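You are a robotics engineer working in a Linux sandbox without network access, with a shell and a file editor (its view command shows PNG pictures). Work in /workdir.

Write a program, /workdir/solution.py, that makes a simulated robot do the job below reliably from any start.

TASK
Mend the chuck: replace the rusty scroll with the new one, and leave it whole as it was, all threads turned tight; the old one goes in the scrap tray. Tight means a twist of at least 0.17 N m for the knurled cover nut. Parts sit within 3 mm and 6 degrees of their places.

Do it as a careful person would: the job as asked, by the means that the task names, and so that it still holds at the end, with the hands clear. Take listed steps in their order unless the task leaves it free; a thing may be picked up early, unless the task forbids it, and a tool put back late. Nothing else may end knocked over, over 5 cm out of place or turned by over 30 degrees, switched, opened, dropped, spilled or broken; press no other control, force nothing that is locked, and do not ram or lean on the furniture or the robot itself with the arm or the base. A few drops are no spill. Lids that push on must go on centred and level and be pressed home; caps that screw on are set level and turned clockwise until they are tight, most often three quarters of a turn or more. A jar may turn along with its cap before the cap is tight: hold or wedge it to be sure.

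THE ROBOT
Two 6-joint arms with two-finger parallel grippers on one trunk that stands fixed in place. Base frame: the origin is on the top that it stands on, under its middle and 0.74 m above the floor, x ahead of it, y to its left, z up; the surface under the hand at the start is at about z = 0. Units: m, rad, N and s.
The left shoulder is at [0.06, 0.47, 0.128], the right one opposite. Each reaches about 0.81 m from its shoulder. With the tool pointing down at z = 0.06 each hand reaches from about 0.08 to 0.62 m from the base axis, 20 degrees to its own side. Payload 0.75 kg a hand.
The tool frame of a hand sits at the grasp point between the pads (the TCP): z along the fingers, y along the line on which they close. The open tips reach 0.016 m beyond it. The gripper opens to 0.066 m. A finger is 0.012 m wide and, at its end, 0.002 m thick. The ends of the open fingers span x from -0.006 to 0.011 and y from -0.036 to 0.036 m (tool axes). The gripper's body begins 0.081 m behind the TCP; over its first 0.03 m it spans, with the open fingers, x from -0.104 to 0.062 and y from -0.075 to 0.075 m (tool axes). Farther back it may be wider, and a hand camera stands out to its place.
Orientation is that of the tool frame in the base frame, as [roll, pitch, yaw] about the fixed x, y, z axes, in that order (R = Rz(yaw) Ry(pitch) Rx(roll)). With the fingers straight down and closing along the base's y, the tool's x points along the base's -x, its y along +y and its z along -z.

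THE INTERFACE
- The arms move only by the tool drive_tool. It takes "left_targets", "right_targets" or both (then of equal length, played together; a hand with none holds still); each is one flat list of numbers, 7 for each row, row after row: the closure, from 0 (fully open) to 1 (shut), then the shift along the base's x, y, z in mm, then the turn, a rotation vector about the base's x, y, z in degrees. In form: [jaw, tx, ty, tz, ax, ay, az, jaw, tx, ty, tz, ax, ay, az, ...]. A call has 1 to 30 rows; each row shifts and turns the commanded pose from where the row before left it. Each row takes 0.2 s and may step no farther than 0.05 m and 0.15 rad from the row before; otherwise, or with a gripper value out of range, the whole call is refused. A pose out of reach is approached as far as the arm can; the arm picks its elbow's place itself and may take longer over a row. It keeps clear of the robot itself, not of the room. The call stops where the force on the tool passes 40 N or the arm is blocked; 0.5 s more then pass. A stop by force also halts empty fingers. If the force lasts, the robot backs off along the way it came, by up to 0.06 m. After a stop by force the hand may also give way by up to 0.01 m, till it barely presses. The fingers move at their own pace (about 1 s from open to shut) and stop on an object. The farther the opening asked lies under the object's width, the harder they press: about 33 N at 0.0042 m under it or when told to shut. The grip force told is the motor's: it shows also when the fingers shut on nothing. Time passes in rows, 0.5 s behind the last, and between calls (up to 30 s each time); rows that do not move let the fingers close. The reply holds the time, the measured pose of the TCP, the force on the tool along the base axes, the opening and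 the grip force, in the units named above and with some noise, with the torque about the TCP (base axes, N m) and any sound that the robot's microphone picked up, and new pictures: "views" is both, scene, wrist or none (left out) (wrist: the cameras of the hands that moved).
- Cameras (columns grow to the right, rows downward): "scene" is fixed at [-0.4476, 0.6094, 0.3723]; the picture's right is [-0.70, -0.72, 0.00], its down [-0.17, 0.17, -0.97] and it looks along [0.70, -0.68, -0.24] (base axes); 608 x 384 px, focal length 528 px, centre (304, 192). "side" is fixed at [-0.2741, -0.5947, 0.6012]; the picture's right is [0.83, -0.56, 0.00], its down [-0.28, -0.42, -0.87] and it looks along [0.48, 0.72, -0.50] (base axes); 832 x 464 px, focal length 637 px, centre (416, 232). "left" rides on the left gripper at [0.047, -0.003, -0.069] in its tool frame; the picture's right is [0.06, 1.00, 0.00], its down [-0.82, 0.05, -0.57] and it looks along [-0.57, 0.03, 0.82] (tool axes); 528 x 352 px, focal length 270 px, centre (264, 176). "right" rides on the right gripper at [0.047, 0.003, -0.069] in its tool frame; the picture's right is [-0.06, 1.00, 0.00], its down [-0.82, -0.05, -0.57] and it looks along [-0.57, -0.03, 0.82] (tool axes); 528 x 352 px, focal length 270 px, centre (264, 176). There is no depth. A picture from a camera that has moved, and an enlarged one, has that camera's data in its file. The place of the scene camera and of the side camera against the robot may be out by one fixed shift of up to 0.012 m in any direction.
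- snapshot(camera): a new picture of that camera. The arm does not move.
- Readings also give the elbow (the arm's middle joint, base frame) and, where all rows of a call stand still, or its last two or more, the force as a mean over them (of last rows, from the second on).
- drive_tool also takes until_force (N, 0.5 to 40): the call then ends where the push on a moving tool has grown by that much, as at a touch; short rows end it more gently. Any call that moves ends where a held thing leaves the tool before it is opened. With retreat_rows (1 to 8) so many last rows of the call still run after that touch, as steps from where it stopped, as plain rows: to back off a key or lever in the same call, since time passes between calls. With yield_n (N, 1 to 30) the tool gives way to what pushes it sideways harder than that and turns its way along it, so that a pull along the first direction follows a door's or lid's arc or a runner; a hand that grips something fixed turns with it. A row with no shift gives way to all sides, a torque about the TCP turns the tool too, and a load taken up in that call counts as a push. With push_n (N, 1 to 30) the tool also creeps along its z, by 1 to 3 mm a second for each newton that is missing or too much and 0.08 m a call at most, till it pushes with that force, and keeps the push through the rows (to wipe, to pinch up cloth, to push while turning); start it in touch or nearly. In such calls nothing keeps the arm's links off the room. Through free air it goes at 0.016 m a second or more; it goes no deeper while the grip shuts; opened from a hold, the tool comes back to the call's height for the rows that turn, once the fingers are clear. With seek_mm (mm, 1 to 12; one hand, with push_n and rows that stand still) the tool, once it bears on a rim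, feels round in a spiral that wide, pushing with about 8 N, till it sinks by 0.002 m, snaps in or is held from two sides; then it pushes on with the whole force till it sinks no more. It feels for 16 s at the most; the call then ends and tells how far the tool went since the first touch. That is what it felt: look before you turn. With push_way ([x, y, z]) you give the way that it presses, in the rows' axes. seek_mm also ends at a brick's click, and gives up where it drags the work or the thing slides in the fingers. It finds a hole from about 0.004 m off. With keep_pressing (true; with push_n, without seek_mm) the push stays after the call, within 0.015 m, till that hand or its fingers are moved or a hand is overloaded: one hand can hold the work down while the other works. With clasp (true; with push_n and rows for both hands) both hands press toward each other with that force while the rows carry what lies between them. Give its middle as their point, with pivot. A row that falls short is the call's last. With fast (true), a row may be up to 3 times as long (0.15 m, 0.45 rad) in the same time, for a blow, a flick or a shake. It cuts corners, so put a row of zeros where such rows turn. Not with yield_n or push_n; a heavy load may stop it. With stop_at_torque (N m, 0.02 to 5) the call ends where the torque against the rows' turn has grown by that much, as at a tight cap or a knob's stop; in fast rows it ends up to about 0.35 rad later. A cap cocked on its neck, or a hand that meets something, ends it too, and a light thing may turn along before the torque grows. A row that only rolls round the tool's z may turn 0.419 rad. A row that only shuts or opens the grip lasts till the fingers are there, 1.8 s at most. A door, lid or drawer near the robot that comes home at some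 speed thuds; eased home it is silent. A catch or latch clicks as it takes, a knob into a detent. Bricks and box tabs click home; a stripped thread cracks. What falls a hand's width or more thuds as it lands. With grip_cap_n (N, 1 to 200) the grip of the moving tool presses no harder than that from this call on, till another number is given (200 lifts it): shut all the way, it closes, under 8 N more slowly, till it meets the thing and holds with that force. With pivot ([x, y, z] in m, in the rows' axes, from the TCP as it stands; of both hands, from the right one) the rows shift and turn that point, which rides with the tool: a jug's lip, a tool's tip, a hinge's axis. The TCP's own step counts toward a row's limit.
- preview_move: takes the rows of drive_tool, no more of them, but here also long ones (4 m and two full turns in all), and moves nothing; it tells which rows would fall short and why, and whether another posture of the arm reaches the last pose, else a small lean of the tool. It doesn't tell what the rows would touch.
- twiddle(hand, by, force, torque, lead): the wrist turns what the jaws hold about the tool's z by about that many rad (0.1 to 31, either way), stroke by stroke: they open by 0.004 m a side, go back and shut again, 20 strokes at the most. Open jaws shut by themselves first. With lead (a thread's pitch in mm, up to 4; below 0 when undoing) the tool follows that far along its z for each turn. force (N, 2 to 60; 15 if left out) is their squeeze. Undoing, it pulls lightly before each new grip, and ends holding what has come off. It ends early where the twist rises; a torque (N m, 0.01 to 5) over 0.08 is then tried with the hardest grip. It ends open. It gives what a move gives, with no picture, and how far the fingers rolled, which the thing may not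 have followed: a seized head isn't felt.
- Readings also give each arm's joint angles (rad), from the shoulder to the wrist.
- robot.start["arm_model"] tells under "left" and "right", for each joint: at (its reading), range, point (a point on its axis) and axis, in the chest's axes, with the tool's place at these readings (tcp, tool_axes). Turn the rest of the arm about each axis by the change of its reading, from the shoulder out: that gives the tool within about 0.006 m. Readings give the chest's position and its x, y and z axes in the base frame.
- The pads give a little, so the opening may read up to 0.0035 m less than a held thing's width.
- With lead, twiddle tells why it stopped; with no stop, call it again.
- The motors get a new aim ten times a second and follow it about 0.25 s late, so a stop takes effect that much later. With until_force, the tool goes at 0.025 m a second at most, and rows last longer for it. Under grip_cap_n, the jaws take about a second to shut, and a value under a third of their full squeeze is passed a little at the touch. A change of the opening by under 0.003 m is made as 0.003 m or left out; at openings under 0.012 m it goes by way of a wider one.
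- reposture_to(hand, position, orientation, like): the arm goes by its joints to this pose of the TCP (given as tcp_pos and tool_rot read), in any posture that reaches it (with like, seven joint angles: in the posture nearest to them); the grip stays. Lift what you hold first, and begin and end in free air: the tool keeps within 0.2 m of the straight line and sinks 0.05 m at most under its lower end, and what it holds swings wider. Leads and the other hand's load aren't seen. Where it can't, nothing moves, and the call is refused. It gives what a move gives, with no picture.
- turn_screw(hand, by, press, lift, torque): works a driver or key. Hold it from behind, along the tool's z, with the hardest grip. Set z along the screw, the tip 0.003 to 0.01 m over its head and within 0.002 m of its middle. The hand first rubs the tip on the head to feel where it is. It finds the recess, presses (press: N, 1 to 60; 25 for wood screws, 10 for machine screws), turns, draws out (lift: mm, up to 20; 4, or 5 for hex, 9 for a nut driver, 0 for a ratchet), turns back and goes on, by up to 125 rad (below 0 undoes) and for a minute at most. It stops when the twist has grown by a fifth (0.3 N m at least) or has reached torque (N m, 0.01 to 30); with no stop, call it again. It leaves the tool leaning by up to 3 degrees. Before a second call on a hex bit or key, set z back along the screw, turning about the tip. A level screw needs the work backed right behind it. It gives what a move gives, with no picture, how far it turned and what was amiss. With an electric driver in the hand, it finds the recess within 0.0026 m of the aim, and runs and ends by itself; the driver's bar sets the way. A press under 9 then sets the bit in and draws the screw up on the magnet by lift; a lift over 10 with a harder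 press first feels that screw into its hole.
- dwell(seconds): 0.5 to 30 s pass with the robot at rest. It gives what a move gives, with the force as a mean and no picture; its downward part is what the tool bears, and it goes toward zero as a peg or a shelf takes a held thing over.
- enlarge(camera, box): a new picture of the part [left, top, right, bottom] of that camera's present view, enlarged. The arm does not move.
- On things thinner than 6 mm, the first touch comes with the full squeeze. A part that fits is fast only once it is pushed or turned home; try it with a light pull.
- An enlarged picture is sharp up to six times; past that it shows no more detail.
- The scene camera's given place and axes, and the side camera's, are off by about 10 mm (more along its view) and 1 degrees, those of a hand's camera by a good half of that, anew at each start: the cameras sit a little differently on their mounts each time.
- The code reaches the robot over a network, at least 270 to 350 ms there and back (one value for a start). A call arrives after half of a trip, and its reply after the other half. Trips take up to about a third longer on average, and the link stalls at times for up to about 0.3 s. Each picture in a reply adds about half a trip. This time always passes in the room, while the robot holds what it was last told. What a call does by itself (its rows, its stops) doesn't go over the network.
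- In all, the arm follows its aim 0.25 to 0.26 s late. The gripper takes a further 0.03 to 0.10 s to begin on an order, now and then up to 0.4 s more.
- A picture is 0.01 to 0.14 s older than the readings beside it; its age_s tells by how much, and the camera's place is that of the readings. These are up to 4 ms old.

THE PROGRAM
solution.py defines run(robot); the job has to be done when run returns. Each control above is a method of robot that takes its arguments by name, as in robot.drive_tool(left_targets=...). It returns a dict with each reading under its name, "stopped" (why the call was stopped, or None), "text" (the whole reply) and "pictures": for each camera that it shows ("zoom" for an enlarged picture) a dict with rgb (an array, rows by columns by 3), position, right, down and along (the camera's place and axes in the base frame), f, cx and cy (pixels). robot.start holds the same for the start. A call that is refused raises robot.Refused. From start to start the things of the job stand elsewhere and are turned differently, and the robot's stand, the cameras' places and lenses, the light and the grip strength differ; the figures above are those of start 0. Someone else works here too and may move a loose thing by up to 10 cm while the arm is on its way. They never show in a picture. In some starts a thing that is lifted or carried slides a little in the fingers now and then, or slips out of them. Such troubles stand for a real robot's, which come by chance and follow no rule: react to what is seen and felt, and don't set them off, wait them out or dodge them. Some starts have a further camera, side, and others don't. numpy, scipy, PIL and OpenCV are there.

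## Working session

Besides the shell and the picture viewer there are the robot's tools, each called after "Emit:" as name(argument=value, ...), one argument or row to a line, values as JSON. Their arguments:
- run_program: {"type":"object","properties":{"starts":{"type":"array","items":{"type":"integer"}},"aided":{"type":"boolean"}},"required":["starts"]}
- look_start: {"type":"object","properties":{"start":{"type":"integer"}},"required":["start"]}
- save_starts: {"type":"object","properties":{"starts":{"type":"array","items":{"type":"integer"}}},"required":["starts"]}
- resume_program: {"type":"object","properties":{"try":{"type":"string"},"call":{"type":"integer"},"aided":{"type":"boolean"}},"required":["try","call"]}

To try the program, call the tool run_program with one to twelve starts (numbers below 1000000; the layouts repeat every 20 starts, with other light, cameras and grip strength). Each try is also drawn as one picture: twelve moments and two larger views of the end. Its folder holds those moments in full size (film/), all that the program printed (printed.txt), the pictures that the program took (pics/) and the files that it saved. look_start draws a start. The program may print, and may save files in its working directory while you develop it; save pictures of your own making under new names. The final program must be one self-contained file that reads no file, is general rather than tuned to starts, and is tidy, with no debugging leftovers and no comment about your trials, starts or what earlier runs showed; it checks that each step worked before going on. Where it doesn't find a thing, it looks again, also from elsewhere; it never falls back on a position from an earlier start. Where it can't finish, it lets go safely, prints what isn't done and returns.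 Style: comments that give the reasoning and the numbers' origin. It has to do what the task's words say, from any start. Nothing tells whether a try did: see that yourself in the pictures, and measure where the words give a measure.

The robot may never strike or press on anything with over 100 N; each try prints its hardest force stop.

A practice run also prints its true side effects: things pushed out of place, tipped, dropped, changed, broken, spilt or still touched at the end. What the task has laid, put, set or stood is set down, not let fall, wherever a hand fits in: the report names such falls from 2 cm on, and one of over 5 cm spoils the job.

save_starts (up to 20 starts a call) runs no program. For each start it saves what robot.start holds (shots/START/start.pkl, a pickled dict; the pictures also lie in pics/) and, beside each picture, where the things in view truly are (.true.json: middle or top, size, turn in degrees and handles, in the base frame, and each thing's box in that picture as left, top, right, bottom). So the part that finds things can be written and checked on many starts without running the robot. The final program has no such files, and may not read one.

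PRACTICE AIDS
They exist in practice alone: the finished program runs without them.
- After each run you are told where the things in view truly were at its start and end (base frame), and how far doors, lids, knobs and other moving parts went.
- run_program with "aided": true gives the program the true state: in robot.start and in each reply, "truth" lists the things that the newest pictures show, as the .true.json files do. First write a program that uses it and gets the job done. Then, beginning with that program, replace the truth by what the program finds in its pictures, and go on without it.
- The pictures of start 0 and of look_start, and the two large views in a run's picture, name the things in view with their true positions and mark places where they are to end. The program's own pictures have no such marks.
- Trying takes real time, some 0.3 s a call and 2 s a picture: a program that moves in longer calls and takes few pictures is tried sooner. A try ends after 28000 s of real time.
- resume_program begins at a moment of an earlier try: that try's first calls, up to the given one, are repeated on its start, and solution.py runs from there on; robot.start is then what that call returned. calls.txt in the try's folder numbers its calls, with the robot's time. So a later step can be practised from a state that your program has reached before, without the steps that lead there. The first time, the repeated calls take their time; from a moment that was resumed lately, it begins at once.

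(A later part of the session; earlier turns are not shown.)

```bash
cd /workdir; wc -l src/*.py; cat src/a_geom.py src/b_vision.py
```

```text
  104 src/a_geom.py
  207 src/b_vision.py
  183 src/c_shapes.py
  344 src/d_arm.py
  114 src/dbg.py
   62 src/e_table.py
  755 src/f_job.py
 1769 total
"""Mend the chuck: replace its rusty scroll by the new one.

The chuck lies on its face. Three knurled nuts hold the back cover, the cover holds three pinions in their slots,
and the pinions lie over the scroll. The right hand takes these off in that order and parks them on bare table,
the left hand sets the rusty scroll in the scrap tray, and the right hand builds the chuck up round the new scroll.

The fits have about a millimetre of play, while the fingertips lie millimetres and degrees from where they are
read. So each arm is first calibrated by its own camera against the chuck, and each part is measured before it is
gripped, again in the fingers, and once more in its seat. All places come from the pictures of the hand cameras.

Units are m, rad, N and N m. A pose is a 4 x 4 matrix, in the base frame unless it says otherwise.
"""
import contextlib
import dataclasses
import functools
import itertools
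import math

import cv2
import numpy as np
from scipy import ndimage
from scipy.optimize import least_squares
from scipy.spatial.transform import Rotation


class Slipped(Exception):
    """The part is no longer in the fingers."""


class GiveUp(Exception):
    """The job cannot go on."""


# ------------------------------------------------------------------------------------------------------- Geometry

inv = np.linalg.inv
norm = np.linalg.norm
UP = np.array([0.0, 0.0, 1.0])
STILL = np.zeros(6)


def turn(vector):
    return Rotation.from_rotvec(vector).as_matrix()


def rigid(R, p):
    T = np.eye(4)
    T[:3, :3], T[:3, 3] = R, p
    return T


def apply(T, points):
    return np.asarray(points) @ T[:3, :3].T + T[:3, 3]


def shifted(T, by):
    return rigid(T[:3, :3], T[:3, 3] + by)


def gap(A, B):
    """The shift and the turn (a rotation vector) that take pose A to pose B."""
    return np.r_[B[:3, 3] - A[:3, 3], Rotation.from_matrix(B[:3, :3] @ A[:3, :3].T).as_rotvec()]


def nudged(T, by):
    """Pose T moved by a gap."""
    return rigid(turn(by[3:]) @ T[:3, :3], T[:3, 3] + by[:3])


def level(angle):
    """The horizontal unit vector at this angle."""
    return np.array([math.cos(angle), math.sin(angle), 0.0])


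def upright(p, yaw=0.0):
    return rigid(turn(UP * yaw), p)


def spun(T, angle):
    """Pose T turned about its own z."""
    return T @ upright([0, 0, 0], angle)


def downward(p, yaw, lean=0.0):
    """A tool pose with the fingers down and the camera looking toward yaw; lean tips the fingers that way."""
    return rigid(turn(UP * yaw) @ turn([0, -lean, 0]) @ np.diag([-1.0, 1.0, -1.0]), p)


def heading(T):
    return math.atan2(T[1, 0], T[0, 0])


def tilt(T):
    return math.acos(np.clip(T[2, 2], -1, 1))


def twist(A, B):
    """How far pose B is turned from pose A about their z."""
    M = A[:3, :3].T @ B[:3, :3]
    return math.atan2(M[1, 0] - M[0, 1], M[0, 0] + M[1, 1])


def wrap(angle):
    return (angle + np.pi) % (2 * np.pi) - np.pi


# --------------------------------------------------------------------------------------------- Measuring by edges
# There is no depth, but the parts' sizes are known. A shape is a function that gives, for an eye in the shape's
# own frame, its visible outline as rows of (point, tangent, cue); its pose is found by laying that on the edges.

# The cue says which colour lies inside an outline. That tells its edge from those of shadows and glints.
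ANY, GREEN, BLUE, DARK = range(4)

# How far an edge is sought (pixels) in the rounds of a fit; 20 pixels are about 8 mm at a hand's working distance.
COARSE = (20, 14, 10, 7, 5, 3, 2, 2)
MEDIUM = COARSE[2:]


class Shot:
    """A picture together with the pose T of its camera."""

    def __init__(self, picture, T):
        self.rgb = np.ascontiguousarray(picture['rgb'])
        self.img = cv2.GaussianBlur(self.rgb.astype(np.float32), (0, 0), 0.7)
        self.f = picture['f']
        self.centre = np.array([picture['cx'], picture['cy']]) - 0.5       # OpenCV counts from a pixel's middle
        self.T = T
        self.h, self.w = self.rgb.shape[:2]
        self.hidden = np.zeros((self.h, self.w), np.uint8)
        # Differences of logarithms do not change with the brightness; the 10 damps the grain in dark places.
        # Each cue is clipped to the span between the material and its usual background and scaled to about 80.
        logs = np.log(self.img + 10)
        r, g, b = logs[..., 0], logs[..., 1], logs[..., 2]
        green = np.clip(np.minimum(g - r, g - b + 0.12), -0.03, 0.18) * 400
        blue = np.clip(b - np.maximum(r, g), -0.05, 0.2) * 300
        dark = -np.clip(logs.mean(2), 3.6, 4.7) * 80 - np.maximum(blue, 20)
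        self.cues = np.dstack([green, blue, dark]).astype(np.float32)

    def colours(self):
        """Masks of the materials. Colour is taken against the table's wood, which cancels the camera's cast;
        the bounds lie between the materials' log ratios of red to green and of green to blue."""
        logs = np.log(cv2.GaussianBlur(self.img, (0, 0), 0.8) + 10)
        red, yellow, light = logs[..., 0] - logs[..., 1], logs[..., 1] - logs[..., 2], logs.mean(2)
        table = (abs(red - 0.19) < 0.13) & (abs(yellow - 0.36) < 0.17) & (light > 4.3)
        wood = [np.median(c[table]) for c in (red, yellow, light)] if table.mean() > 0.03 else (0.19, 0.34, 4.9)
        red, yellow, light = red - wood[0], yellow - wood[1], light - wood[2]
        return {'wood': (abs(red) < 0.085) & (abs(yellow) < 0.14) & (light > -0.85),
                'steel': (yellow < -0.13) & (red > -0.3) & (red < 0.02) & (light > -0.65),
                'grey': (yellow < -0.11) & (red > -0.3) & (red < 0.03),
                'rust': (red > 0.09) & (red < 0.55) & (yellow < 0.1),
                'red': red > 0.55,
                'green': (red < -0.33) & (yellow > -0.4),
                'black': (light < -0.85) & (red < 0.05) & (red > -0.33) & (yellow < -0.14)}

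    @property
    def eye(self):
        return self.T[:3, 3]

    def project(self, points):
        X = (np.asarray(points) - self.eye) @ self.T[:3, :3]
        return self.f * X[..., :2] / np.maximum(X[..., 2:], 1e-4) + self.centre

    @staticmethod
    def sample(image, uv):
        return cv2.remap(image, uv[..., 0].astype(np.float32), uv[..., 1].astype(np.float32),
                         cv2.INTER_LINEAR, borderMode=cv2.BORDER_REPLICATE)

    def hide(self, points):
        """Mask out what the hull of these points covers."""
        uv = np.clip(self.project(points), -5000, 5000).astype(np.int32)
        cv2.fillConvexPoly(self.hidden, cv2.convexHull(uv), 1)

    def sees(self, uv):
        i = np.clip(uv.round(), 0, [self.w - 1, self.h - 1]).astype(int)
        inside = (uv[..., 0] > 2) & (uv[..., 0] < self.w - 3) & (uv[..., 1] > 2) & (uv[..., 1] < self.h - 3)
        return inside & (self.hidden[i[..., 1], i[..., 0]] == 0)

    def edges(self, uv, normal, cue, reach):
        """The offsets along the outward normals of the best edges within reach, and which of them exist."""
        rows = np.arange(len(uv))
        along = np.c_[-normal[:, 1], normal[:, 0]][:, None]
        steps = np.arange(-reach - 1, reach + 1.01, 0.5)
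        grid = uv[:, None] + steps[None, :, None] * normal[:, None]
        colour = sum(self.sample(self.img, grid + a * along) for a in (-1, 0, 1)) / 3
        change = norm(colour[:, 2:] - colour[:, :-2], axis=2)
        weight = np.sqrt(change)
        if cue.any():
            like = sum(self.sample(self.cues, grid + a * along) for a in (-1, 1))[rows, :, np.maximum(cue - 1, 0)] / 2
            fall = cv2.dilate(np.maximum(like[:, :-2] - like[:, 2:], 0), np.ones((1, 3)))
            weight = np.where(cue[:, None] > 0, np.sqrt(weight * fall) * (fall > 2), weight)
        # An edge is a peak of the change that stands out of the grain (3 levels); the nearer ones count more.
        steps, middle = steps[1:-1], change[:, 1:-1]
        peak = (middle >= change[:, 2:]) & (middle > change[:, :-2]) & (middle > 3)
        score = weight[:, 1:-1] * peak * np.exp(-0.5 * (steps[1:-1] / (0.8 * reach)) ** 2)
        i = score.argmax(1) + 1
        a, b, c = change[rows, i - 1], change[rows, i], change[rows, i + 1]
        return steps[i] + 0.25 * (a - c) / np.minimum(a - 2 * b + c, -1e-6), score.max(1) > 0     # parabola's top


def measure(shot, shape, T, reach):
    """The shape's visible points at pose T, their normals in the picture, and the edges found there."""
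    outline = shape(apply(inv(T), shot.eye))
    P = apply(T, outline[:, :3])
    uv = shot.project(P)
    keep = shot.sees(uv) & ((P - shot.eye) @ shot.T[:3, 2] > 0.01)
    P, uv, outline = P[keep], uv[keep], outline[keep]
    if len(P) == 0:
        return P, np.zeros((0, 2)), np.zeros(0), np.zeros(0, bool)
    t = shot.project(P + 1e-4 * outline[:, 3:6] @ T[:3, :3].T) - uv
    normal = np.c_[-t[:, 1], t[:, 0]] / (norm(t, axis=1, keepdims=True) + 1e-12)
    return (P, normal, *shot.edges(uv, normal, outline[:, 6].astype(int), reach))


class Fit:
    """The pose T at which a shape's outline lies on the edges of a shot.

    prior is the expected pose and spread its standard deviations (shift, then turn). info is the inverse
    covariance that the edges give. Of so many visible points, the share score has an edge within 0.8 pixels:
    0.6 to 0.95 for a true fit and mostly under 0.55 for a false one.
    """

    def __init__(self, shot, shape, prior, spread, reaches, start=None):
        T = prior if start is None else start
        pull = np.diag(1 / np.array(spread, float) ** 2)
        self.info = np.zeros((6, 6))
        for reach in reaches:
            J, off = self.linearise(shot, shape, T, reach)
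            if len(off) < 6:
                break
            x, x0 = np.zeros(6), gap(prior, T)
            for scale in np.geomspace(reach * 0.7, max(0.35, reach / 8), 6):      # stray edges fade out by steps
                w = 1 / (1 + ((off - J @ x) / scale) ** 2) ** 2 / max(0.7, reach / 3) ** 2
                self.info = J.T @ (J * w[:, None])
                x = np.linalg.solve(self.info + pull, J.T @ (w * off) - pull @ x0)
            T = nudged(T, x)
        zoom = max(1, round(shot.f / 270))          # the hand cameras' focal length is about 270 pixels
        _, _, off, found = measure(shot, shape, T, 2.5 * zoom)
        self.T, self.points, self.hits = T, len(off), int((found & (abs(off) < 0.8 * zoom)).sum())
        self.score = self.hits / max(self.points, 1)

    @staticmethod
    def linearise(shot, shape, T, reach):
        """The offsets of the edges, and how the outline moves toward them as the pose is nudged."""
        P, normal, off, found = measure(shot, shape, T, reach)
        P, normal, R = P[found], normal[found], shot.T[:3, :3]
        X = (P - shot.eye) @ R
        g = (shot.f / X[:, 2:] * np.c_[normal, -(normal * X[:, :2]).sum(1) / X[:, 2]]) @ R.T
        return np.c_[g, np.cross(P - T[:3, 3], g)], off[found]


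def best_fit(shot, shape, prior, spread, reaches, tries=6, enough=0.9):
    """The best of several fits that begin at scattered poses."""
    scatter = np.random.default_rng(0)
    best = None
    for i in range(tries):
        fit = Fit(shot, shape, prior, spread, reaches, nudged(prior, scatter.normal(0, 0.4, 6) * spread * (i > 0)))
        if best is None or fit.score * math.sqrt(fit.points) > best.score * math.sqrt(best.points):
            best = fit
        if best.score > enough:
            break
    return best


def pack(points, tangents, cue):
    return np.c_[points, tangents, np.full(len(points), cue)]


def ring(centre, radius, n, cue=ANY, eye=None, low=None, hole=False):
    """A level circle; with low, the outline of a cylinder that reaches down to that height."""
    a = (np.arange(n) + 0.5) * 2 * np.pi / n
    out = np.c_[np.cos(a), np.sin(a), 0 * a]
    points = np.array(centre) + radius * out
    if low is not None:
        points[((eye - points) * out).sum(1) > 0, 2] = low
    return pack(points, np.cross(UP, out) * (-1 if hole else 1), cue)


def line(a, b, n, cue=ANY):
    return pack(a + (b - a) * (np.arange(n) + 0.5)[:, None] / n, np.tile((b - a) / norm(b - a), (n, 1)), cue)


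def frustum(eye, z0, r0, z1, r1, cap, n):
    """The silhouette of a dark cone stump round z: its two flanks and its upper (cap 1) or lower (-1) end."""
    slope = (r0 - r1) / (z1 - z0)
    end = ring(UP * z1, r1, 28) if cap > 0 else ring(UP * z0, r0, 28)
    out = np.cross(end[:, 3:6], UP) + UP * slope
    edge = (((eye - end[:, :3]) * out).sum(1) > 0) != ((eye - end[:, :3])[:, 2] * cap > 0)
    parts, outward = [end[edge]], [out[edge] + UP * cap]
    half = math.acos(np.clip((r0 - slope * (eye[2] - z0)) / max(norm(eye[:2]), 1e-6), -1, 1))
    for side in (1, -1):
        w = level(math.atan2(eye[1], eye[0]) + side * half)
        parts.append(line(r0 * w + UP * z0, r1 * w + UP * z1, n))
        outward.append(np.tile(w + UP * slope, (n, 1)))
    P, T = np.vstack(parts)[:, :3], np.vstack(parts)[:, 3:6]
    return pack(P, T * np.sign((np.cross(P - eye, T) * np.vstack(outward)).sum(1))[:, None], DARK)


def unhidden(parts, eye, cylinders):
    """The outlines' points that no upright cylinder (x, y, radius, bottom, top) hides from the eye."""
    outline = np.vstack(parts)
    P = outline[:, :3]
    d = eye - P
    rise = np.where(abs(d[:, 2]) < 1e-6, 1e-6, d[:, 2])
    hidden = np.zeros(len(P), bool)
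    for x, y, radius, z0, z1 in cylinders:
        t0, t1 = np.sort(np.clip((np.array([z0, z1]) - P[:, 2:]) / rise[:, None], 0, 1), 1).T
        w = np.array([x, y]) - P[:, :2]
        t = np.clip((w * d[:, :2]).sum(1) / ((d[:, :2] ** 2).sum(1) + 1e-12), t0, t1)
        hidden |= (t1 > t0 + 1e-6) & (norm(w - t[:, None] * d[:, :2], axis=1) < radius)
    return outline[~hidden]
```

```bash
cd /workdir; cat src/c_shapes.py src/d_arm.py
```

```text
# ----------------------------------------------------------------------------------------- The chuck and its parts
# All sizes are measured on the parts themselves, from close pictures, at the edges as a camera sees them.
# The chuck's frame lies on the table under its axis, with x through a pinion's slot.

SLOT_ANGLES = np.radians([0, 120, 240])
STUD_ANGLES = np.radians([60, 180, 300])
STUDS = [0.0555 * level(a) for a in STUD_ANGLES]
RIM, LID, STUD_TOP = 0.0878, 0.092, 0.1015      # heights of the body's rim, the cover's top and the studs' ends
THREAD = 0.006                                  # a nut takes the thread this far over its seat
PITCH = 0.001 / (2 * np.pi)                     # 1 mm a turn, in m a rad
DISC = UP * 0.011                               # the middle of a nut's knurled disc
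TIGHT = 0.17                                    # the twist that the task asks for


def plate_outline(eye):
    """The blue plate under the chuck; its near sides show their lower edge, its far ones the upper."""
    corners = [np.array([0.0752 * x, 0.0853 * y, 0]) for x, y in ((1, 1), (-1, 1), (-1, -1), (1, -1))]
    sides = []
    for a, b in zip(corners, corners[1:] + corners[:1]):
        z = UP * (0.0017 if (eye - a) @ (a + b) > 0 else 0.0071)
        sides.append(line(a + z, b + z, 24, BLUE))
    return unhidden(sides, eye, [(0, 0, 0.064, 0.02, 0.087)])


def closed_chuck(eye):
    """The cover's edge and hub, the plate, and the nuts' bores."""
    parts = [ring(UP * LID, 0.06235, 110, GREEN, eye, 0.0891), ring(UP * 0.1118, 0.02083, 30),
             ring(UP * 0.1118, 0.0149, 40), plate_outline(eye)]
    parts += [ring(s + UP * 0.1079, 0.00325, 14, DARK) for s in STUDS]
    nuts = [(*s[:2], 0.013, LID, 0.1075) for s in STUDS]
    return unhidden(parts, eye, nuts + [(0, 0, 0.0205, LID, 0.1115), (0, 0, 0.0615, 0.087, 0.0915)])


def open_chuck(eye):
    """The hub, the plate, the rim with its slots, and the studs' ends."""
    rim = np.vstack([ring(UP * RIM, 0.06245, 90), ring(UP * RIM, 0.048, 72, hole=True)])
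    parts = [ring(UP * 0.0872, 0.0149, 30, DARK), ring(UP * 0.0872, 0.0191, 30), plate_outline(eye)]
    for a in SLOT_ANGLES:
        along, across = level(a), level(a + np.pi / 2)
        rim = rim[(abs(rim[:, :3] @ across) > 0.011) | (rim[:, :3] @ along < 0)]
        parts += [line(*[r * along + s * across + UP * RIM for r in (0.05, 0.06)], 8) for s in (0.0084, -0.0084)]
    parts += [ring(s + UP * STUD_TOP, 0.0019, 8) for s in STUDS]
    return unhidden(parts + [rim], eye, [(*s[:2], 0.003, RIM, 0.098) for s in STUDS])


def scroll_outline(eye):
    """The toothed disc and the two edges of its hub."""
    hub = [ring(UP * 0.03046, 0.02485, 48), ring(UP * 0.03014, 0.01968, 48, hole=True)]
    return unhidden([ring(UP * 0.009, 0.04736, 90), *hub], eye, [(0, 0, 0.0245, 0.01, 0.03)])


def cover_outline(eye):
    """The plate, the two edges of its hub, and the holes for the studs."""
    rings = [ring(UP * 0.004, 0.06235, 110, GREEN, eye, 0.0011), ring(UP * 0.0238, 0.02083, 30),
             ring(UP * 0.0238, 0.0149, 40)] + [ring(s + UP * 0.004, 0.00368, 14, hole=True) for s in STUDS]
    return unhidden(rings, eye, [(0, 0, 0.0205, 0.004, 0.0235)])


def nut_outline(eye):
    """The top of an upright nut, which looks alike from all sides."""
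    return np.vstack([ring(UP * 0.01576, 0.01205, 72), ring(UP * 0.0157, 0.00334, 32, DARK)])


def toppled_nut_outline(eye):
    """All edges of a nut: a knurled disc of 24 x 10 mm on a collar of 16 x 6 mm."""
    parts = [ring(UP * 0.0157, 0.00334, 24, DARK), ring(UP * 0, 0.00334, 24, DARK, hole=True),
             ring(UP * 0, 0.008, 40), ring(UP * 0.006, 0.012, 56), ring(UP * 0.016, 0.012, 56)]
    for radius, z0, z1, n in ((0.012, 0.006, 0.016, 10), (0.008, 0, 0.006, 4)):
        half = math.acos(min(1, radius / norm(eye[:2])))
        flanks = [radius * level(math.atan2(eye[1], eye[0]) + a) for a in (half, -half)]
        parts += [line(w + UP * z0, w + UP * z1, n) for w in flanks]
    return unhidden(parts, eye, [(0, 0, 0.0118, 0.0061, 0.0156), (0, 0, 0.0078, 0.0001, 0.0061)])


def pinion_outline(eye):
    """The shaft and the toothed head. The pinion's x runs toward the head, so the axes are cycled."""
    eye = eye[[1, 2, 0]]
    shaft = unhidden([frustum(eye, -0.026, 0.0078, 0.01, 0.0078, -1, 22)], eye, [(0, 0, 0.0092, 0.0105, 0.018)])
    return np.vstack([shaft, frustum(eye, 0.01, 0.0099, 0.026, 0.00717, 1, 10)])[:, [2, 0, 1, 5, 3, 4, 6]]


@dataclasses.dataclass(eq=False)
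class Kind:
    """What the parts of one kind have in common."""
    outline: object
    profile: tuple          # (place along the axis, radius) of the rings that bound it
    radius: float           # of its footprint
    grip: tuple             # the TCP's place in its frame: the tips, 16 mm further, stay off what it rests on
    pad: float              # how far along the tool's x that place lies from the TCP, toward the pads' middle
    widths: tuple           # the openings that are read while it is held, the proper one first
    opening: float          # of the fingers on their way to it
    clear: float            # how far over its landing it comes free of the chuck
    blob: tuple             # radii of a disc that it fills and of one that holds it
    axis: int = 2           # of its frame, round which it is turned
    pitch: float = 0.0      # about its y, when it lies on the table
    landing: float = 0.0    # how far over its seat it stays when it is only put on

    def hull(self):
        points = np.vstack([ring(UP * z, radius, 16)[:, :3] for z, radius in self.profile])
        return np.roll(points, self.axis + 1, axis=1)


# Scroll and cover are taken by their hubs, a nut by its disc, a pinion by the tail that stands out of the chuck.
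SCROLL = Kind(scroll_outline, ((0, 0.024), (0, 0.048), (0.009, 0.048), (0.031, 0.025)), radius=0.048,
              grip=(0, 0, 0.031), pad=0.003, widths=(0.0495,), opening=0.063, clear=0.0323, blob=(0.042, 0.054))
COVER = Kind(cover_outline, ((0, 0.03), (0, 0.063), (0.004, 0.063), (0.024, 0.021)), radius=0.063,
             grip=(0, 0, 0.023), pad=0.003, widths=(0.041,), opening=0.06, clear=0.0135, blob=(0.056, 0.07))
NUT = Kind(nut_outline, ((0, 0.008), (0.006, 0.012), (0.016, 0.012)), radius=0.013,
           grip=(0, 0, 0.02), pad=0, widths=(0.0228,), opening=0.042, clear=0.0035, blob=(0.009, 0.018),
           landing=THREAD)
PINION = Kind(pinion_outline, ((-0.026, 0.0078), (-0.014, 0.0078), (-0.002, 0.0078), (0.01, 0.0099), (0.026, 0.0072)),
              radius=0.028, grip=(-0.02, 0, 0.0113), pad=0.003, widths=(0.0146, 0.051), opening=0.036, clear=0.021,
              blob=(0.007, 0.032), axis=0, pitch=-0.052)


class Part:
    """A part, its seat in the chuck, and the pose at which it is believed to be (None if unknown)."""

    def __init__(self, name, kind, colour, seat, pose=None):
        self.name, self.kind, self.colour, self.seat, self.pose = name, kind, colour, seat, pose

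    @property
    def built_in(self):
        """Whether it is known to sit in its seat, and not just thought to be near it."""
        return self.pose is self.seat

    @property
    def over_seat(self):
        return norm(self.pose[:2, 3] - self.seat[:2, 3]) < 0.006

    @property
    def at_seat(self):
        return self.over_seat and abs(self.pose[2, 3] - self.seat[2, 3]) < 0.015

    def nearest_seat(self, T):
        """The seat, for the cover turned to the one of its three ways that is nearest to T."""
        ways = SLOT_ANGLES if self.kind is COVER else [0]
        return min((spun(self.seat, a) for a in ways), key=lambda S: abs(twist(S, T)))

    def toppled(self, T):
        return self.kind is NUT and tilt(T) > 0.5

    def outline(self, T):
        return toppled_nut_outline if self.toppled(T) else self.kind.outline

    def standing(self, p, R):
        """The pose with the axes R whose middle is over p and whose lowest point is as high as p."""
        points = self.kind.hull @ R.T
        middle = R @ DISC if self.kind is NUT else np.zeros(3)
        return rigid(R, p - [middle[0], middle[1], points[:, 2].min()])

    def lying(self, p, yaw, tip=0.0):
        return self.standing(p, turn(UP * yaw) @ turn([0, self.kind.pitch + tip, 0]))

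    def ways_to_lie(self, p):
        """The poses in which it may rest at p. A nut may be upside down, on both its rims (56 degrees) or on edge."""
        around = np.radians(range(0, 360, 20))
        if self.kind is NUT:
            toppled = [self.lying(p, yaw, tip) for yaw in around for tip in (0.98, np.pi / 2)]
            return [self.lying(p, 0), self.lying(p, 0, np.pi), *toppled]
        if self.kind is COVER:
            return [self.lying(p, heading(self.pose) + a) for a in np.radians(range(-50, 51, 10))]
        return [self.lying(p, yaw) for yaw in (around if self.kind is PINION else [0])]

    def discs(self):
        """The part as discs (middle, radius, top) for the height map."""
        axis = self.pose[:3, self.kind.axis]
        middles = [(self.pose[:3, 3] + along * axis, radius) for along, radius in self.kind.profile]
        return [(p, radius, p[2] + radius * norm(axis[:2])) for p, radius in middles]

    def grasp(self, yaw, lean=0.0):
        """The tool's pose in the part's frame, leant about the pads (10 mm past the TCP).
        A pinion is taken by its tail or, with the hand a quarter turn off, by its two ends."""
        T = downward(np.multiply(self.kind.grip, [math.cos(yaw) ** 2, 1, 1]) - UP * 0.01, yaw, lean)
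        return shifted(T, -self.kind.pad * T[:3, 0] - 0.01 * T[:3, 2])

    def opening(self, T):
        """How far the fingers open to take it with the tool at T."""
        endwise = self.kind is PINION and abs(T[:3, 1] @ self.pose[:3, 0]) > 0.7
        return OPEN if endwise else self.kind.opening


# -------------------------------------------------------------------------------------------------------- The arms

OPEN = 0.066                        # the gripper's widest opening
MIDDLE = [132, 88, 396, 264]        # the middle half of a hand camera's picture, which holds the fingertips

# The joints' friction shows in the upward force on a free tool: up to 4 N going down and -10 N going up.
# So a light touch and a pull are told from it at these values, and an obstacle at a good deal more.
TOUCH, PULL, BLOCKED, STUCK = 9, -11, 16, -26

# Corners along the silhouette of the finger on the tool's +y side, and the hull of all of it, with the jaws shut.
# The tips' place is the given one (16 mm past the TCP); the rest is measured in the hand's own pictures.
FINGER = np.array([[-0.01217, 0.00292, -0.014], [-0.00127, -0.00012, 0.016], [0.00856, -0.00012, 0.016],
                   [0.00856, 0.00197, 0.016], [0.01453, 0.01515, -0.014]])
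FINGER_HULL = np.array([[-0.003, -0.001, 0.017], [0.010, -0.001, 0.017], [0.010, 0.004, 0.017], [0.016, 0.017, -0.014],
                        [0.024, 0.036, -0.045], [-0.014, 0.002, -0.014], [-0.026, 0.004, -0.05], [0.022, 0.004, -0.05]])


def on_both_fingers(points, width):
    return [(np.asarray(points) + [0, width / 2, 0]) * [1, side, 1] for side in (1, -1)]


def finger_outline(width):
    parts = []
    for side, corners in zip((1, -1), on_both_fingers(FINGER, width)):
        for i, n in ((0, 30), (1, 14), (3, 30)):
            a, b = corners[i], corners[i + 1]
            a, b = a + (b - a) * 0.05, b + (a - b) * 0.05           # the corners are blurred
            parts.append(line(a, b, n, DARK) if side < 0 else line(b, a, n, DARK))
    outline = np.vstack(parts)
    return lambda eye: outline


def hand_points(width):
    """Points on the underside of the fingers, the camera and the gripper's body (as given), in the tool frame."""
    finger = [(0.004, 0.002, 0.016), (-0.012, 0.008, -0.014), (0.015, 0.015, -0.014), (-0.025, 0.02, -0.045),
              (0.025, 0.036, -0.045)]
    camera = [(x, y, -0.055) for x in (0.04, 0.07) for y in (-0.02, 0, 0.02)]
    body = [(x, y, -0.081) for x in np.linspace(-0.104, 0.062, 8) for y in np.linspace(-0.075, 0.075, 7)]
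    return np.vstack([*on_both_fingers(finger, width), camera, body])


class Chain:
    """The kinematics of one arm, from the robot's arm_model."""

    JOINTS = [0, 1, 3, 4, 5, 6]     # of the seven angles that are read, the third never moves

    def __init__(self, start, side):
        model = start['arm_model'][side]
        chest = UP * round(start['chest position'][2], 3)
        axes = np.array(model['axis'])[self.JOINTS]
        self.axes = axes / norm(axes, axis=1)[:, None]
        self.points = np.array(model['point'])[self.JOINTS] + chest
        self.q0 = np.array(model['at'])[self.JOINTS]
        self.limits = np.array(model['range'])[self.JOINTS]
        self.T0 = rigid(Rotation.from_matrix(np.array(model['tool_axes']).T).as_matrix(), model['tcp'] + chest)

    def forward(self, q):
        """The tool's pose and the Jacobian."""
        R, t, axes, points = np.eye(3), np.zeros(3), [], []
        for axis, point, Q in zip(self.axes, self.points, turn(self.axes * (q - self.q0)[:, None])):
            axes.append(R @ axis)
            points.append(R @ point + t)
            t = t + R @ (point - Q @ point)
            R = R @ Q
        T = rigid(R, t) @ self.T0
        return T, np.vstack([np.cross(axes, T[:3, 3] - np.array(points)).T, np.array(axes).T])

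    def inverse(self, T, q):
        """The joint angles for T, by Newton's method from q."""
        q = np.array(q, float)
        for _ in range(40):
            now, J = self.forward(q)
            step = np.linalg.solve(J.T @ J + 1e-6 * np.eye(6), J.T @ gap(now, T))
            size = abs(step).max()
            q += step * min(1.0, 0.4 / max(size, 1e-9))
            if size < 1e-6:
                break
        return q


class Hand:
    """One arm with its gripper and camera. Its poses are calibrated ones, not readings."""

    # The errors are the joints' offsets, the camera's shift and turn on its mount, and the shift of the arm's foot.
    # Their likely sizes follow from the given 2 to 6 degrees at the tool and 6 mm and 0.6 degrees at the camera.
    SPREAD = np.r_[[0.05] * 6, [0.006] * 3, [0.01] * 3, 0.03, 0.03, 0.012]

    # From command against reading, joint by joint: at rest the command leads by SAG, give or take PLAY (friction).
    SAG = np.array([0, -12, -12, 0, 2, 0]) * 1e-3
    PLAY = np.array([4, 12, 10, 3.5, 3.5, 4]) * 1e-3

    ROLL = np.eye(6)[5]             # the last joint alone

    def __init__(self, robot, side):
        self.robot, self.side = robot, side
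        self.chain = Chain(robot.start, side)
        self.shoulder = self.chain.points[0] * [1, 1, 0]
        self.errors = np.zeros(15)
        self.sightings, self.finger_sightings = [], []
        self.closure = 0.0
        self.slack = np.zeros(6)                # where the commands stand within the joints' play
        self.strain = np.zeros(6)               # how far they have gone past it since the hand was last free
        self.load, self.held = None, None       # the part in the fingers and its pose in the tool frame
        self.take(robot.start)
        picture = robot.start['pictures'][side]
        axes = Rotation.from_matrix(np.array([picture['right'], picture['down'], picture['along']]).T).as_matrix()
        self.nominal_mount = inv(self.chain.forward(self.q)[0]) @ rigid(axes, picture['position'])

    def take(self, reply):
        """Keep a reply's readings. Joint angles and pose are rounded apart, so fusing them gains a digit."""
        def get(name):
            return reply[f'{self.side}_{name}']
        q = np.array(get('joint angles'))[Chain.JOINTS]
        T, J = self.chain.forward(q)
        told = rigid(Rotation.from_euler('xyz', get('tool_rot')).as_matrix(), get('tcp_pos'))
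        w = np.array([6, 6, 6, 1, 1, 1.0])          # places are told to 0.1 mm, angles to 1 mrad
        self.q = q + np.linalg.lstsq(np.vstack([J * w[:, None], np.eye(6)]),
                                     np.r_[gap(T, told) * w, np.zeros(6)], rcond=None)[0]
        self.width, self.grip = get('gripper_width'), get('gripper_force')
        self.force = np.array(reply.get(f'{self.side}_mean force', get('ft_force')))
        self.torque = np.array(get('torque'))

    # Calibration: the fingers in the picture tie the camera to the tool, and the chuck ties it to the table.

    def tool_at(self, q, errors=None):
        errors = self.errors if errors is None else errors
        return shifted(self.chain.forward(q + errors[:6])[0], errors[12:])

    def mount_at(self, errors):
        return nudged(self.nominal_mount, errors[6:12])

    @property
    def tool(self):
        return self.tool_at(self.q)

    @property
    def mount(self):
        return self.mount_at(self.errors)

    def calibrate(self):
        """Find the errors that explain all sightings best."""
        def misfit(x):
            errors = x * self.SPREAD
            mount = self.mount_at(errors)
            chuck = [w @ gap(self.tool_at(q, errors) @ mount @ seen, truly) for q, seen, truly, w in self.sightings]
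            fingers = [w @ gap(mount @ seen, np.eye(4)) for seen, w in self.finger_sightings]
            return np.concatenate([x, *chuck, *fingers])
        self.errors = least_squares(misfit, self.errors / self.SPREAD, method='lm').x * self.SPREAD

    @staticmethod
    def weight(fit, floor):
        """A fit's weight, from its own covariance (doubled, as neighbouring edges err alike) and a floor."""
        covariance = 2 * inv(fit.info + np.diag([1e2] * 3 + [1.0] * 3)) + floor
        return np.linalg.cholesky(inv(covariance)).T

    def add_sighting(self, shot, fit, truly):
        """Calibrate by a fit of something that truly has this pose. Each joint may be 0.6 mrad off its reading."""
        J = self.chain.forward(shot.q)[1]
        J[:3] += np.cross(J[3:].T, truly[:3, 3] - self.tool_at(shot.q)[:3, 3]).T
        floor = J @ J.T * 0.0006 ** 2 + np.diag([0.0001 ** 2] * 3 + [0.001 ** 2] * 3)
        self.sightings.append((shot.q, inv(shot.T) @ fit.T, truly, self.weight(fit, floor)))
        self.calibrate()
        shot.T = self.tool_at(shot.q) @ self.mount

    def sight_fingers(self, width):
        """Calibrate the camera by the fingers at this opening; the first time it may be far off."""
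        self.set_jaws(width)
        shot = Shot(self.picture(MIDDLE if width < 0.05 else None), self.mount)
        first = not self.finger_sightings
        spread = np.array([0.008 if first else 0.002] * 3 + [0.01] * 3)
        fit = best_fit(shot, finger_outline(self.width), np.eye(4), spread,
                       (40, 28) + COARSE if first else COARSE, tries=12, enough=0.8)
        if fit.score > 0.6:
            floor = np.diag([0.0001 ** 2] * 3 + [0.003 ** 2] * 3)
            self.finger_sightings.append((inv(shot.T) @ fit.T, self.weight(fit, floor)))
            self.calibrate()
        self.set_jaws(OPEN)

    def picture(self, box=None):
        if box is None:
            return self.robot.snapshot(camera=self.side)['pictures'][self.side]
        return self.robot.enlarge(camera=self.side, box=box)['pictures']['zoom']

    def look(self, box=None):
        """A shot from the hand's camera with the fingers masked out; it keeps the joint angles q."""
        shot = Shot(self.picture(box), self.tool @ self.mount)
        shot.q = self.q
        for finger in on_both_fingers(FINGER_HULL, self.width):
            shot.hide(apply(self.tool, finger))
        return shot

    # Reach

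    def joints_for(self, T, near):
        """The joint readings, near these, at which the tool stands at T."""
        return self.chain.inverse(shifted(T, -self.errors[12:]), near + self.errors[:6]) - self.errors[:6]

    def outward(self, p):
        """The direction from the shoulder to this point."""
        return math.atan2(*(p - self.shoulder)[1::-1])

    def reaches(self, T):
        """Whether the tool gets to T with the elbow up and bent, the wrist near its plane and all joints in range."""
        waist = wrap(self.outward(T[:3, 3]) - self.outward(self.tool[:3, 3]) + self.q[0])
        q = np.array([waist, 0.2, 1.3, 0, 1.5, 0])          # a posture with the tool down, at half reach
        q[5] = twist(self.tool_at(q), T)
        q = self.joints_for(T, q)
        q[5] = wrap(q[5])
        low, high = self.chain.limits.T
        return (norm(gap(self.tool_at(q), T)) < 1e-3 and q[2] > 0.4 and abs(q[3]) < 1
                and (q > low + 0.08).all() and (q < high - 0.08).all())

    def within_reach(self, T, pivot=None, most=0.6):
        """T, or T leant outward about the pivot by as little as brings it within reach; None if nothing does."""
        pivot = T[:3, 3] if pivot is None else pivot
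        across = np.cross(level(self.outward(T[:3, 3])), UP)
        turns = (turn(across * lean) for lean in np.arange(0, most + 0.01, 0.05))
        return next(filter(self.reaches, (rigid(R, pivot - R @ pivot) @ T for R in turns)), None)

    # Motion. Each of the first four tells whether the robot stopped it.

    def drive(self, steps, **options):
        """Play rows of shift and turn, 30 a call, and watch that the load is still there."""
        for i in range(0, len(steps), 30):
            rows = [float(x) for s in steps[i:i + 30] for x in (self.closure, *(s[:3] * 1000), *np.degrees(s[3:]))]
            reply = self.robot.drive_tool(**{f'{self.side}_targets': rows}, **options)
            self.take(reply)
            if reply['stopped']:        # the command is then set to the measured pose
                self.slack, self.strain = np.clip(-self.SAG, -self.PLAY, self.PLAY), np.zeros(6)
            if self.load and not self.holds(self.load):
                raise Slipped
            if reply['stopped']:
                return True
        return False

    def follow(self, path, rest=0, **options):
        """Take the joints through these readings and rest for so many rows. A joint that reverses stands still till
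        its play is taken up, so its command is sent ahead, but only 0.4 of the play past the middle, lest it overshoot.
        """
        q, slack = self.q, self.slack
        begin = aim = q + self.SAG + slack
        pose, rows = self.chain.forward(aim)[0], []
        longest = 0.42 if options.get('fast') else 0.145        # a row may turn 0.45 or 0.15 rad and shift 0.05 m
        for step in np.diff([q, *path], axis=0):
            way = np.sign(step) * (abs(step) > 0.0011)          # smaller steps are lost in the readings' rounding
            taken = np.where(way != 0, way * np.maximum(way * slack, 0.4 * self.PLAY), slack)
            aim, slack = aim + step + taken - slack, taken
            row = gap(pose, self.chain.forward(aim)[0])
            pieces = math.ceil(max(norm(row[:3]) / 0.048, norm(row[3:]) / longest, 1e-6))
            row /= pieces
            row[:3] = row[:3].round(4)
            for _ in range(pieces):
                rows.append(row)
                pose = nudged(pose, row)
        stopped = self.drive(rows + [STILL] * rest, **options)
        if not stopped:
            lead = self.slack + (aim - begin) - (self.q - q)
            self.slack = np.clip(lead, -self.PLAY, self.PLAY)
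            self.strain = self.strain + lead - self.slack
        return stopped

    def move(self, *targets, step=0.02, rest=0):
        return self.follow(self.path_to(targets, step), rest)

    def roll(self, angle, step=0.38, **options):
        """Turn the last joint alone, which keeps the fingers on their axis; above 0 is clockwise from behind."""
        n = max(1, math.ceil(abs(angle) / step))
        return self.follow([self.q + self.ROLL * angle * k / n for k in range(1, n + 1)], fast=step > 0.14, **options)

    def path_to(self, targets, step):
        """Joint readings along straight lines through the poses; the last joint goes the way that its range allows."""
        path, q, T = [], self.q, self.tool
        for target in targets:
            spin = twist(T, target)
            T, roll, q = spun(T, spin), q[5], q + self.ROLL * spin
            way = gap(T, target)
            change = np.clip(wrap(self.joints_for(target, q)[5]), *self.chain.limits[5] * 0.99) - roll
            n = max(1, math.ceil(max(norm(way[:3]) / step, norm(way[3:]) / 0.11, abs(change) / 0.13)))
            for k in range(1, n + 1):
                q = self.joints_for(nudged(T, way * k / n), q)
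                path.append(np.r_[q[:5], roll + change * k / n])
            q, T = path[-1], target
        return path

    def rise(self, by):
        self.move(shifted(self.tool, UP * by))

    def settle(self, T, sideways=0.0006, height=0.0015, tries=6):
        """Correct the pose till it is within these bounds of T, but not against something that bears."""
        for _ in range(tries):
            miss = gap(self.tool, T)
            there = norm(miss[:2]) < sideways and abs(miss[2]) < height and norm(miss[3:]) < 0.012
            if there or self.force[2] > TOUCH + 2 or self.move(T):
                return

    def descend(self, T):
        """Come down on T in ever shorter steps, each from the measured pose; False if something is in the way."""
        for above in (0.03, 0.02, 0.012, 0.006, 0.003, 0):
            if above == 0 or above < self.tool[2, 3] - T[2, 3]:
                if self.move(shifted(T, UP * above)) or self.force[2] > BLOCKED:
                    return False
        self.settle(T, 0.001, 0.002, 5)
        self.strain = np.zeros(6)
        return norm(gap(self.tool, T)[:3]) < 0.004

    def touch(self, T=None, depth=0.0):
        """Go down to T, or straight down, and on by depth, till something bears. Steps of 3 mm add 20 N at most.
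        Once a step has stalled, the next ones go straight down, so as not to strain the hand sideways."""
        T, stalls = shifted(self.tool if T is None else T, -UP * depth), 0
        while stalls < 3 and self.force[2] < TOUCH and (high := self.tool[2, 3] - T[2, 3]) > 0.001:
            self.move(shifted(self.tool, -UP * 0.003) if stalls else shifted(T, UP * max(0, high - 0.003)))
            stalls = stalls + 1 if self.tool[2, 3] - T[2, 3] > high - 0.0008 else 0

    def relax(self):
        """Take back what the commands have gained on the blocked joints, or the hand springs aside as it opens."""
        aim = self.q + self.SAG + self.slack
        row = gap(self.chain.forward(aim + self.strain)[0], self.chain.forward(aim - self.slack / 2)[0])
        self.slack, self.strain = self.slack / 2, np.zeros(6)
        self.drive([row / 2] * 2)

    # Grip

    def set_jaws(self, width):
        if width > 0:
            self.load = None
        self.closure = float(np.clip(1 - width / OPEN, 0, 1))
        self.drive([STILL] * 2)

    def holds(self, part):
        """The grip force also shows on nothing, so the opening must be the part's, within the pads' give."""
        return self.grip > 10 and any(abs(self.width - width) < 0.004 for width in part.kind.widths)

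    @property
    def skew(self):
        """By how much the load's z is tipped from the tool's, about the tool's y."""
        return math.atan2(self.held[0, 2], -self.held[2, 2])

    @property
    def awkward(self):
        """Whether the load is held too far from the proper way to be put in."""
        k = self.load.kind
        return self.held[0, 0] > -0.93 if k is PINION else abs(self.skew) > (0.12 if k is NUT else 0.3)
```

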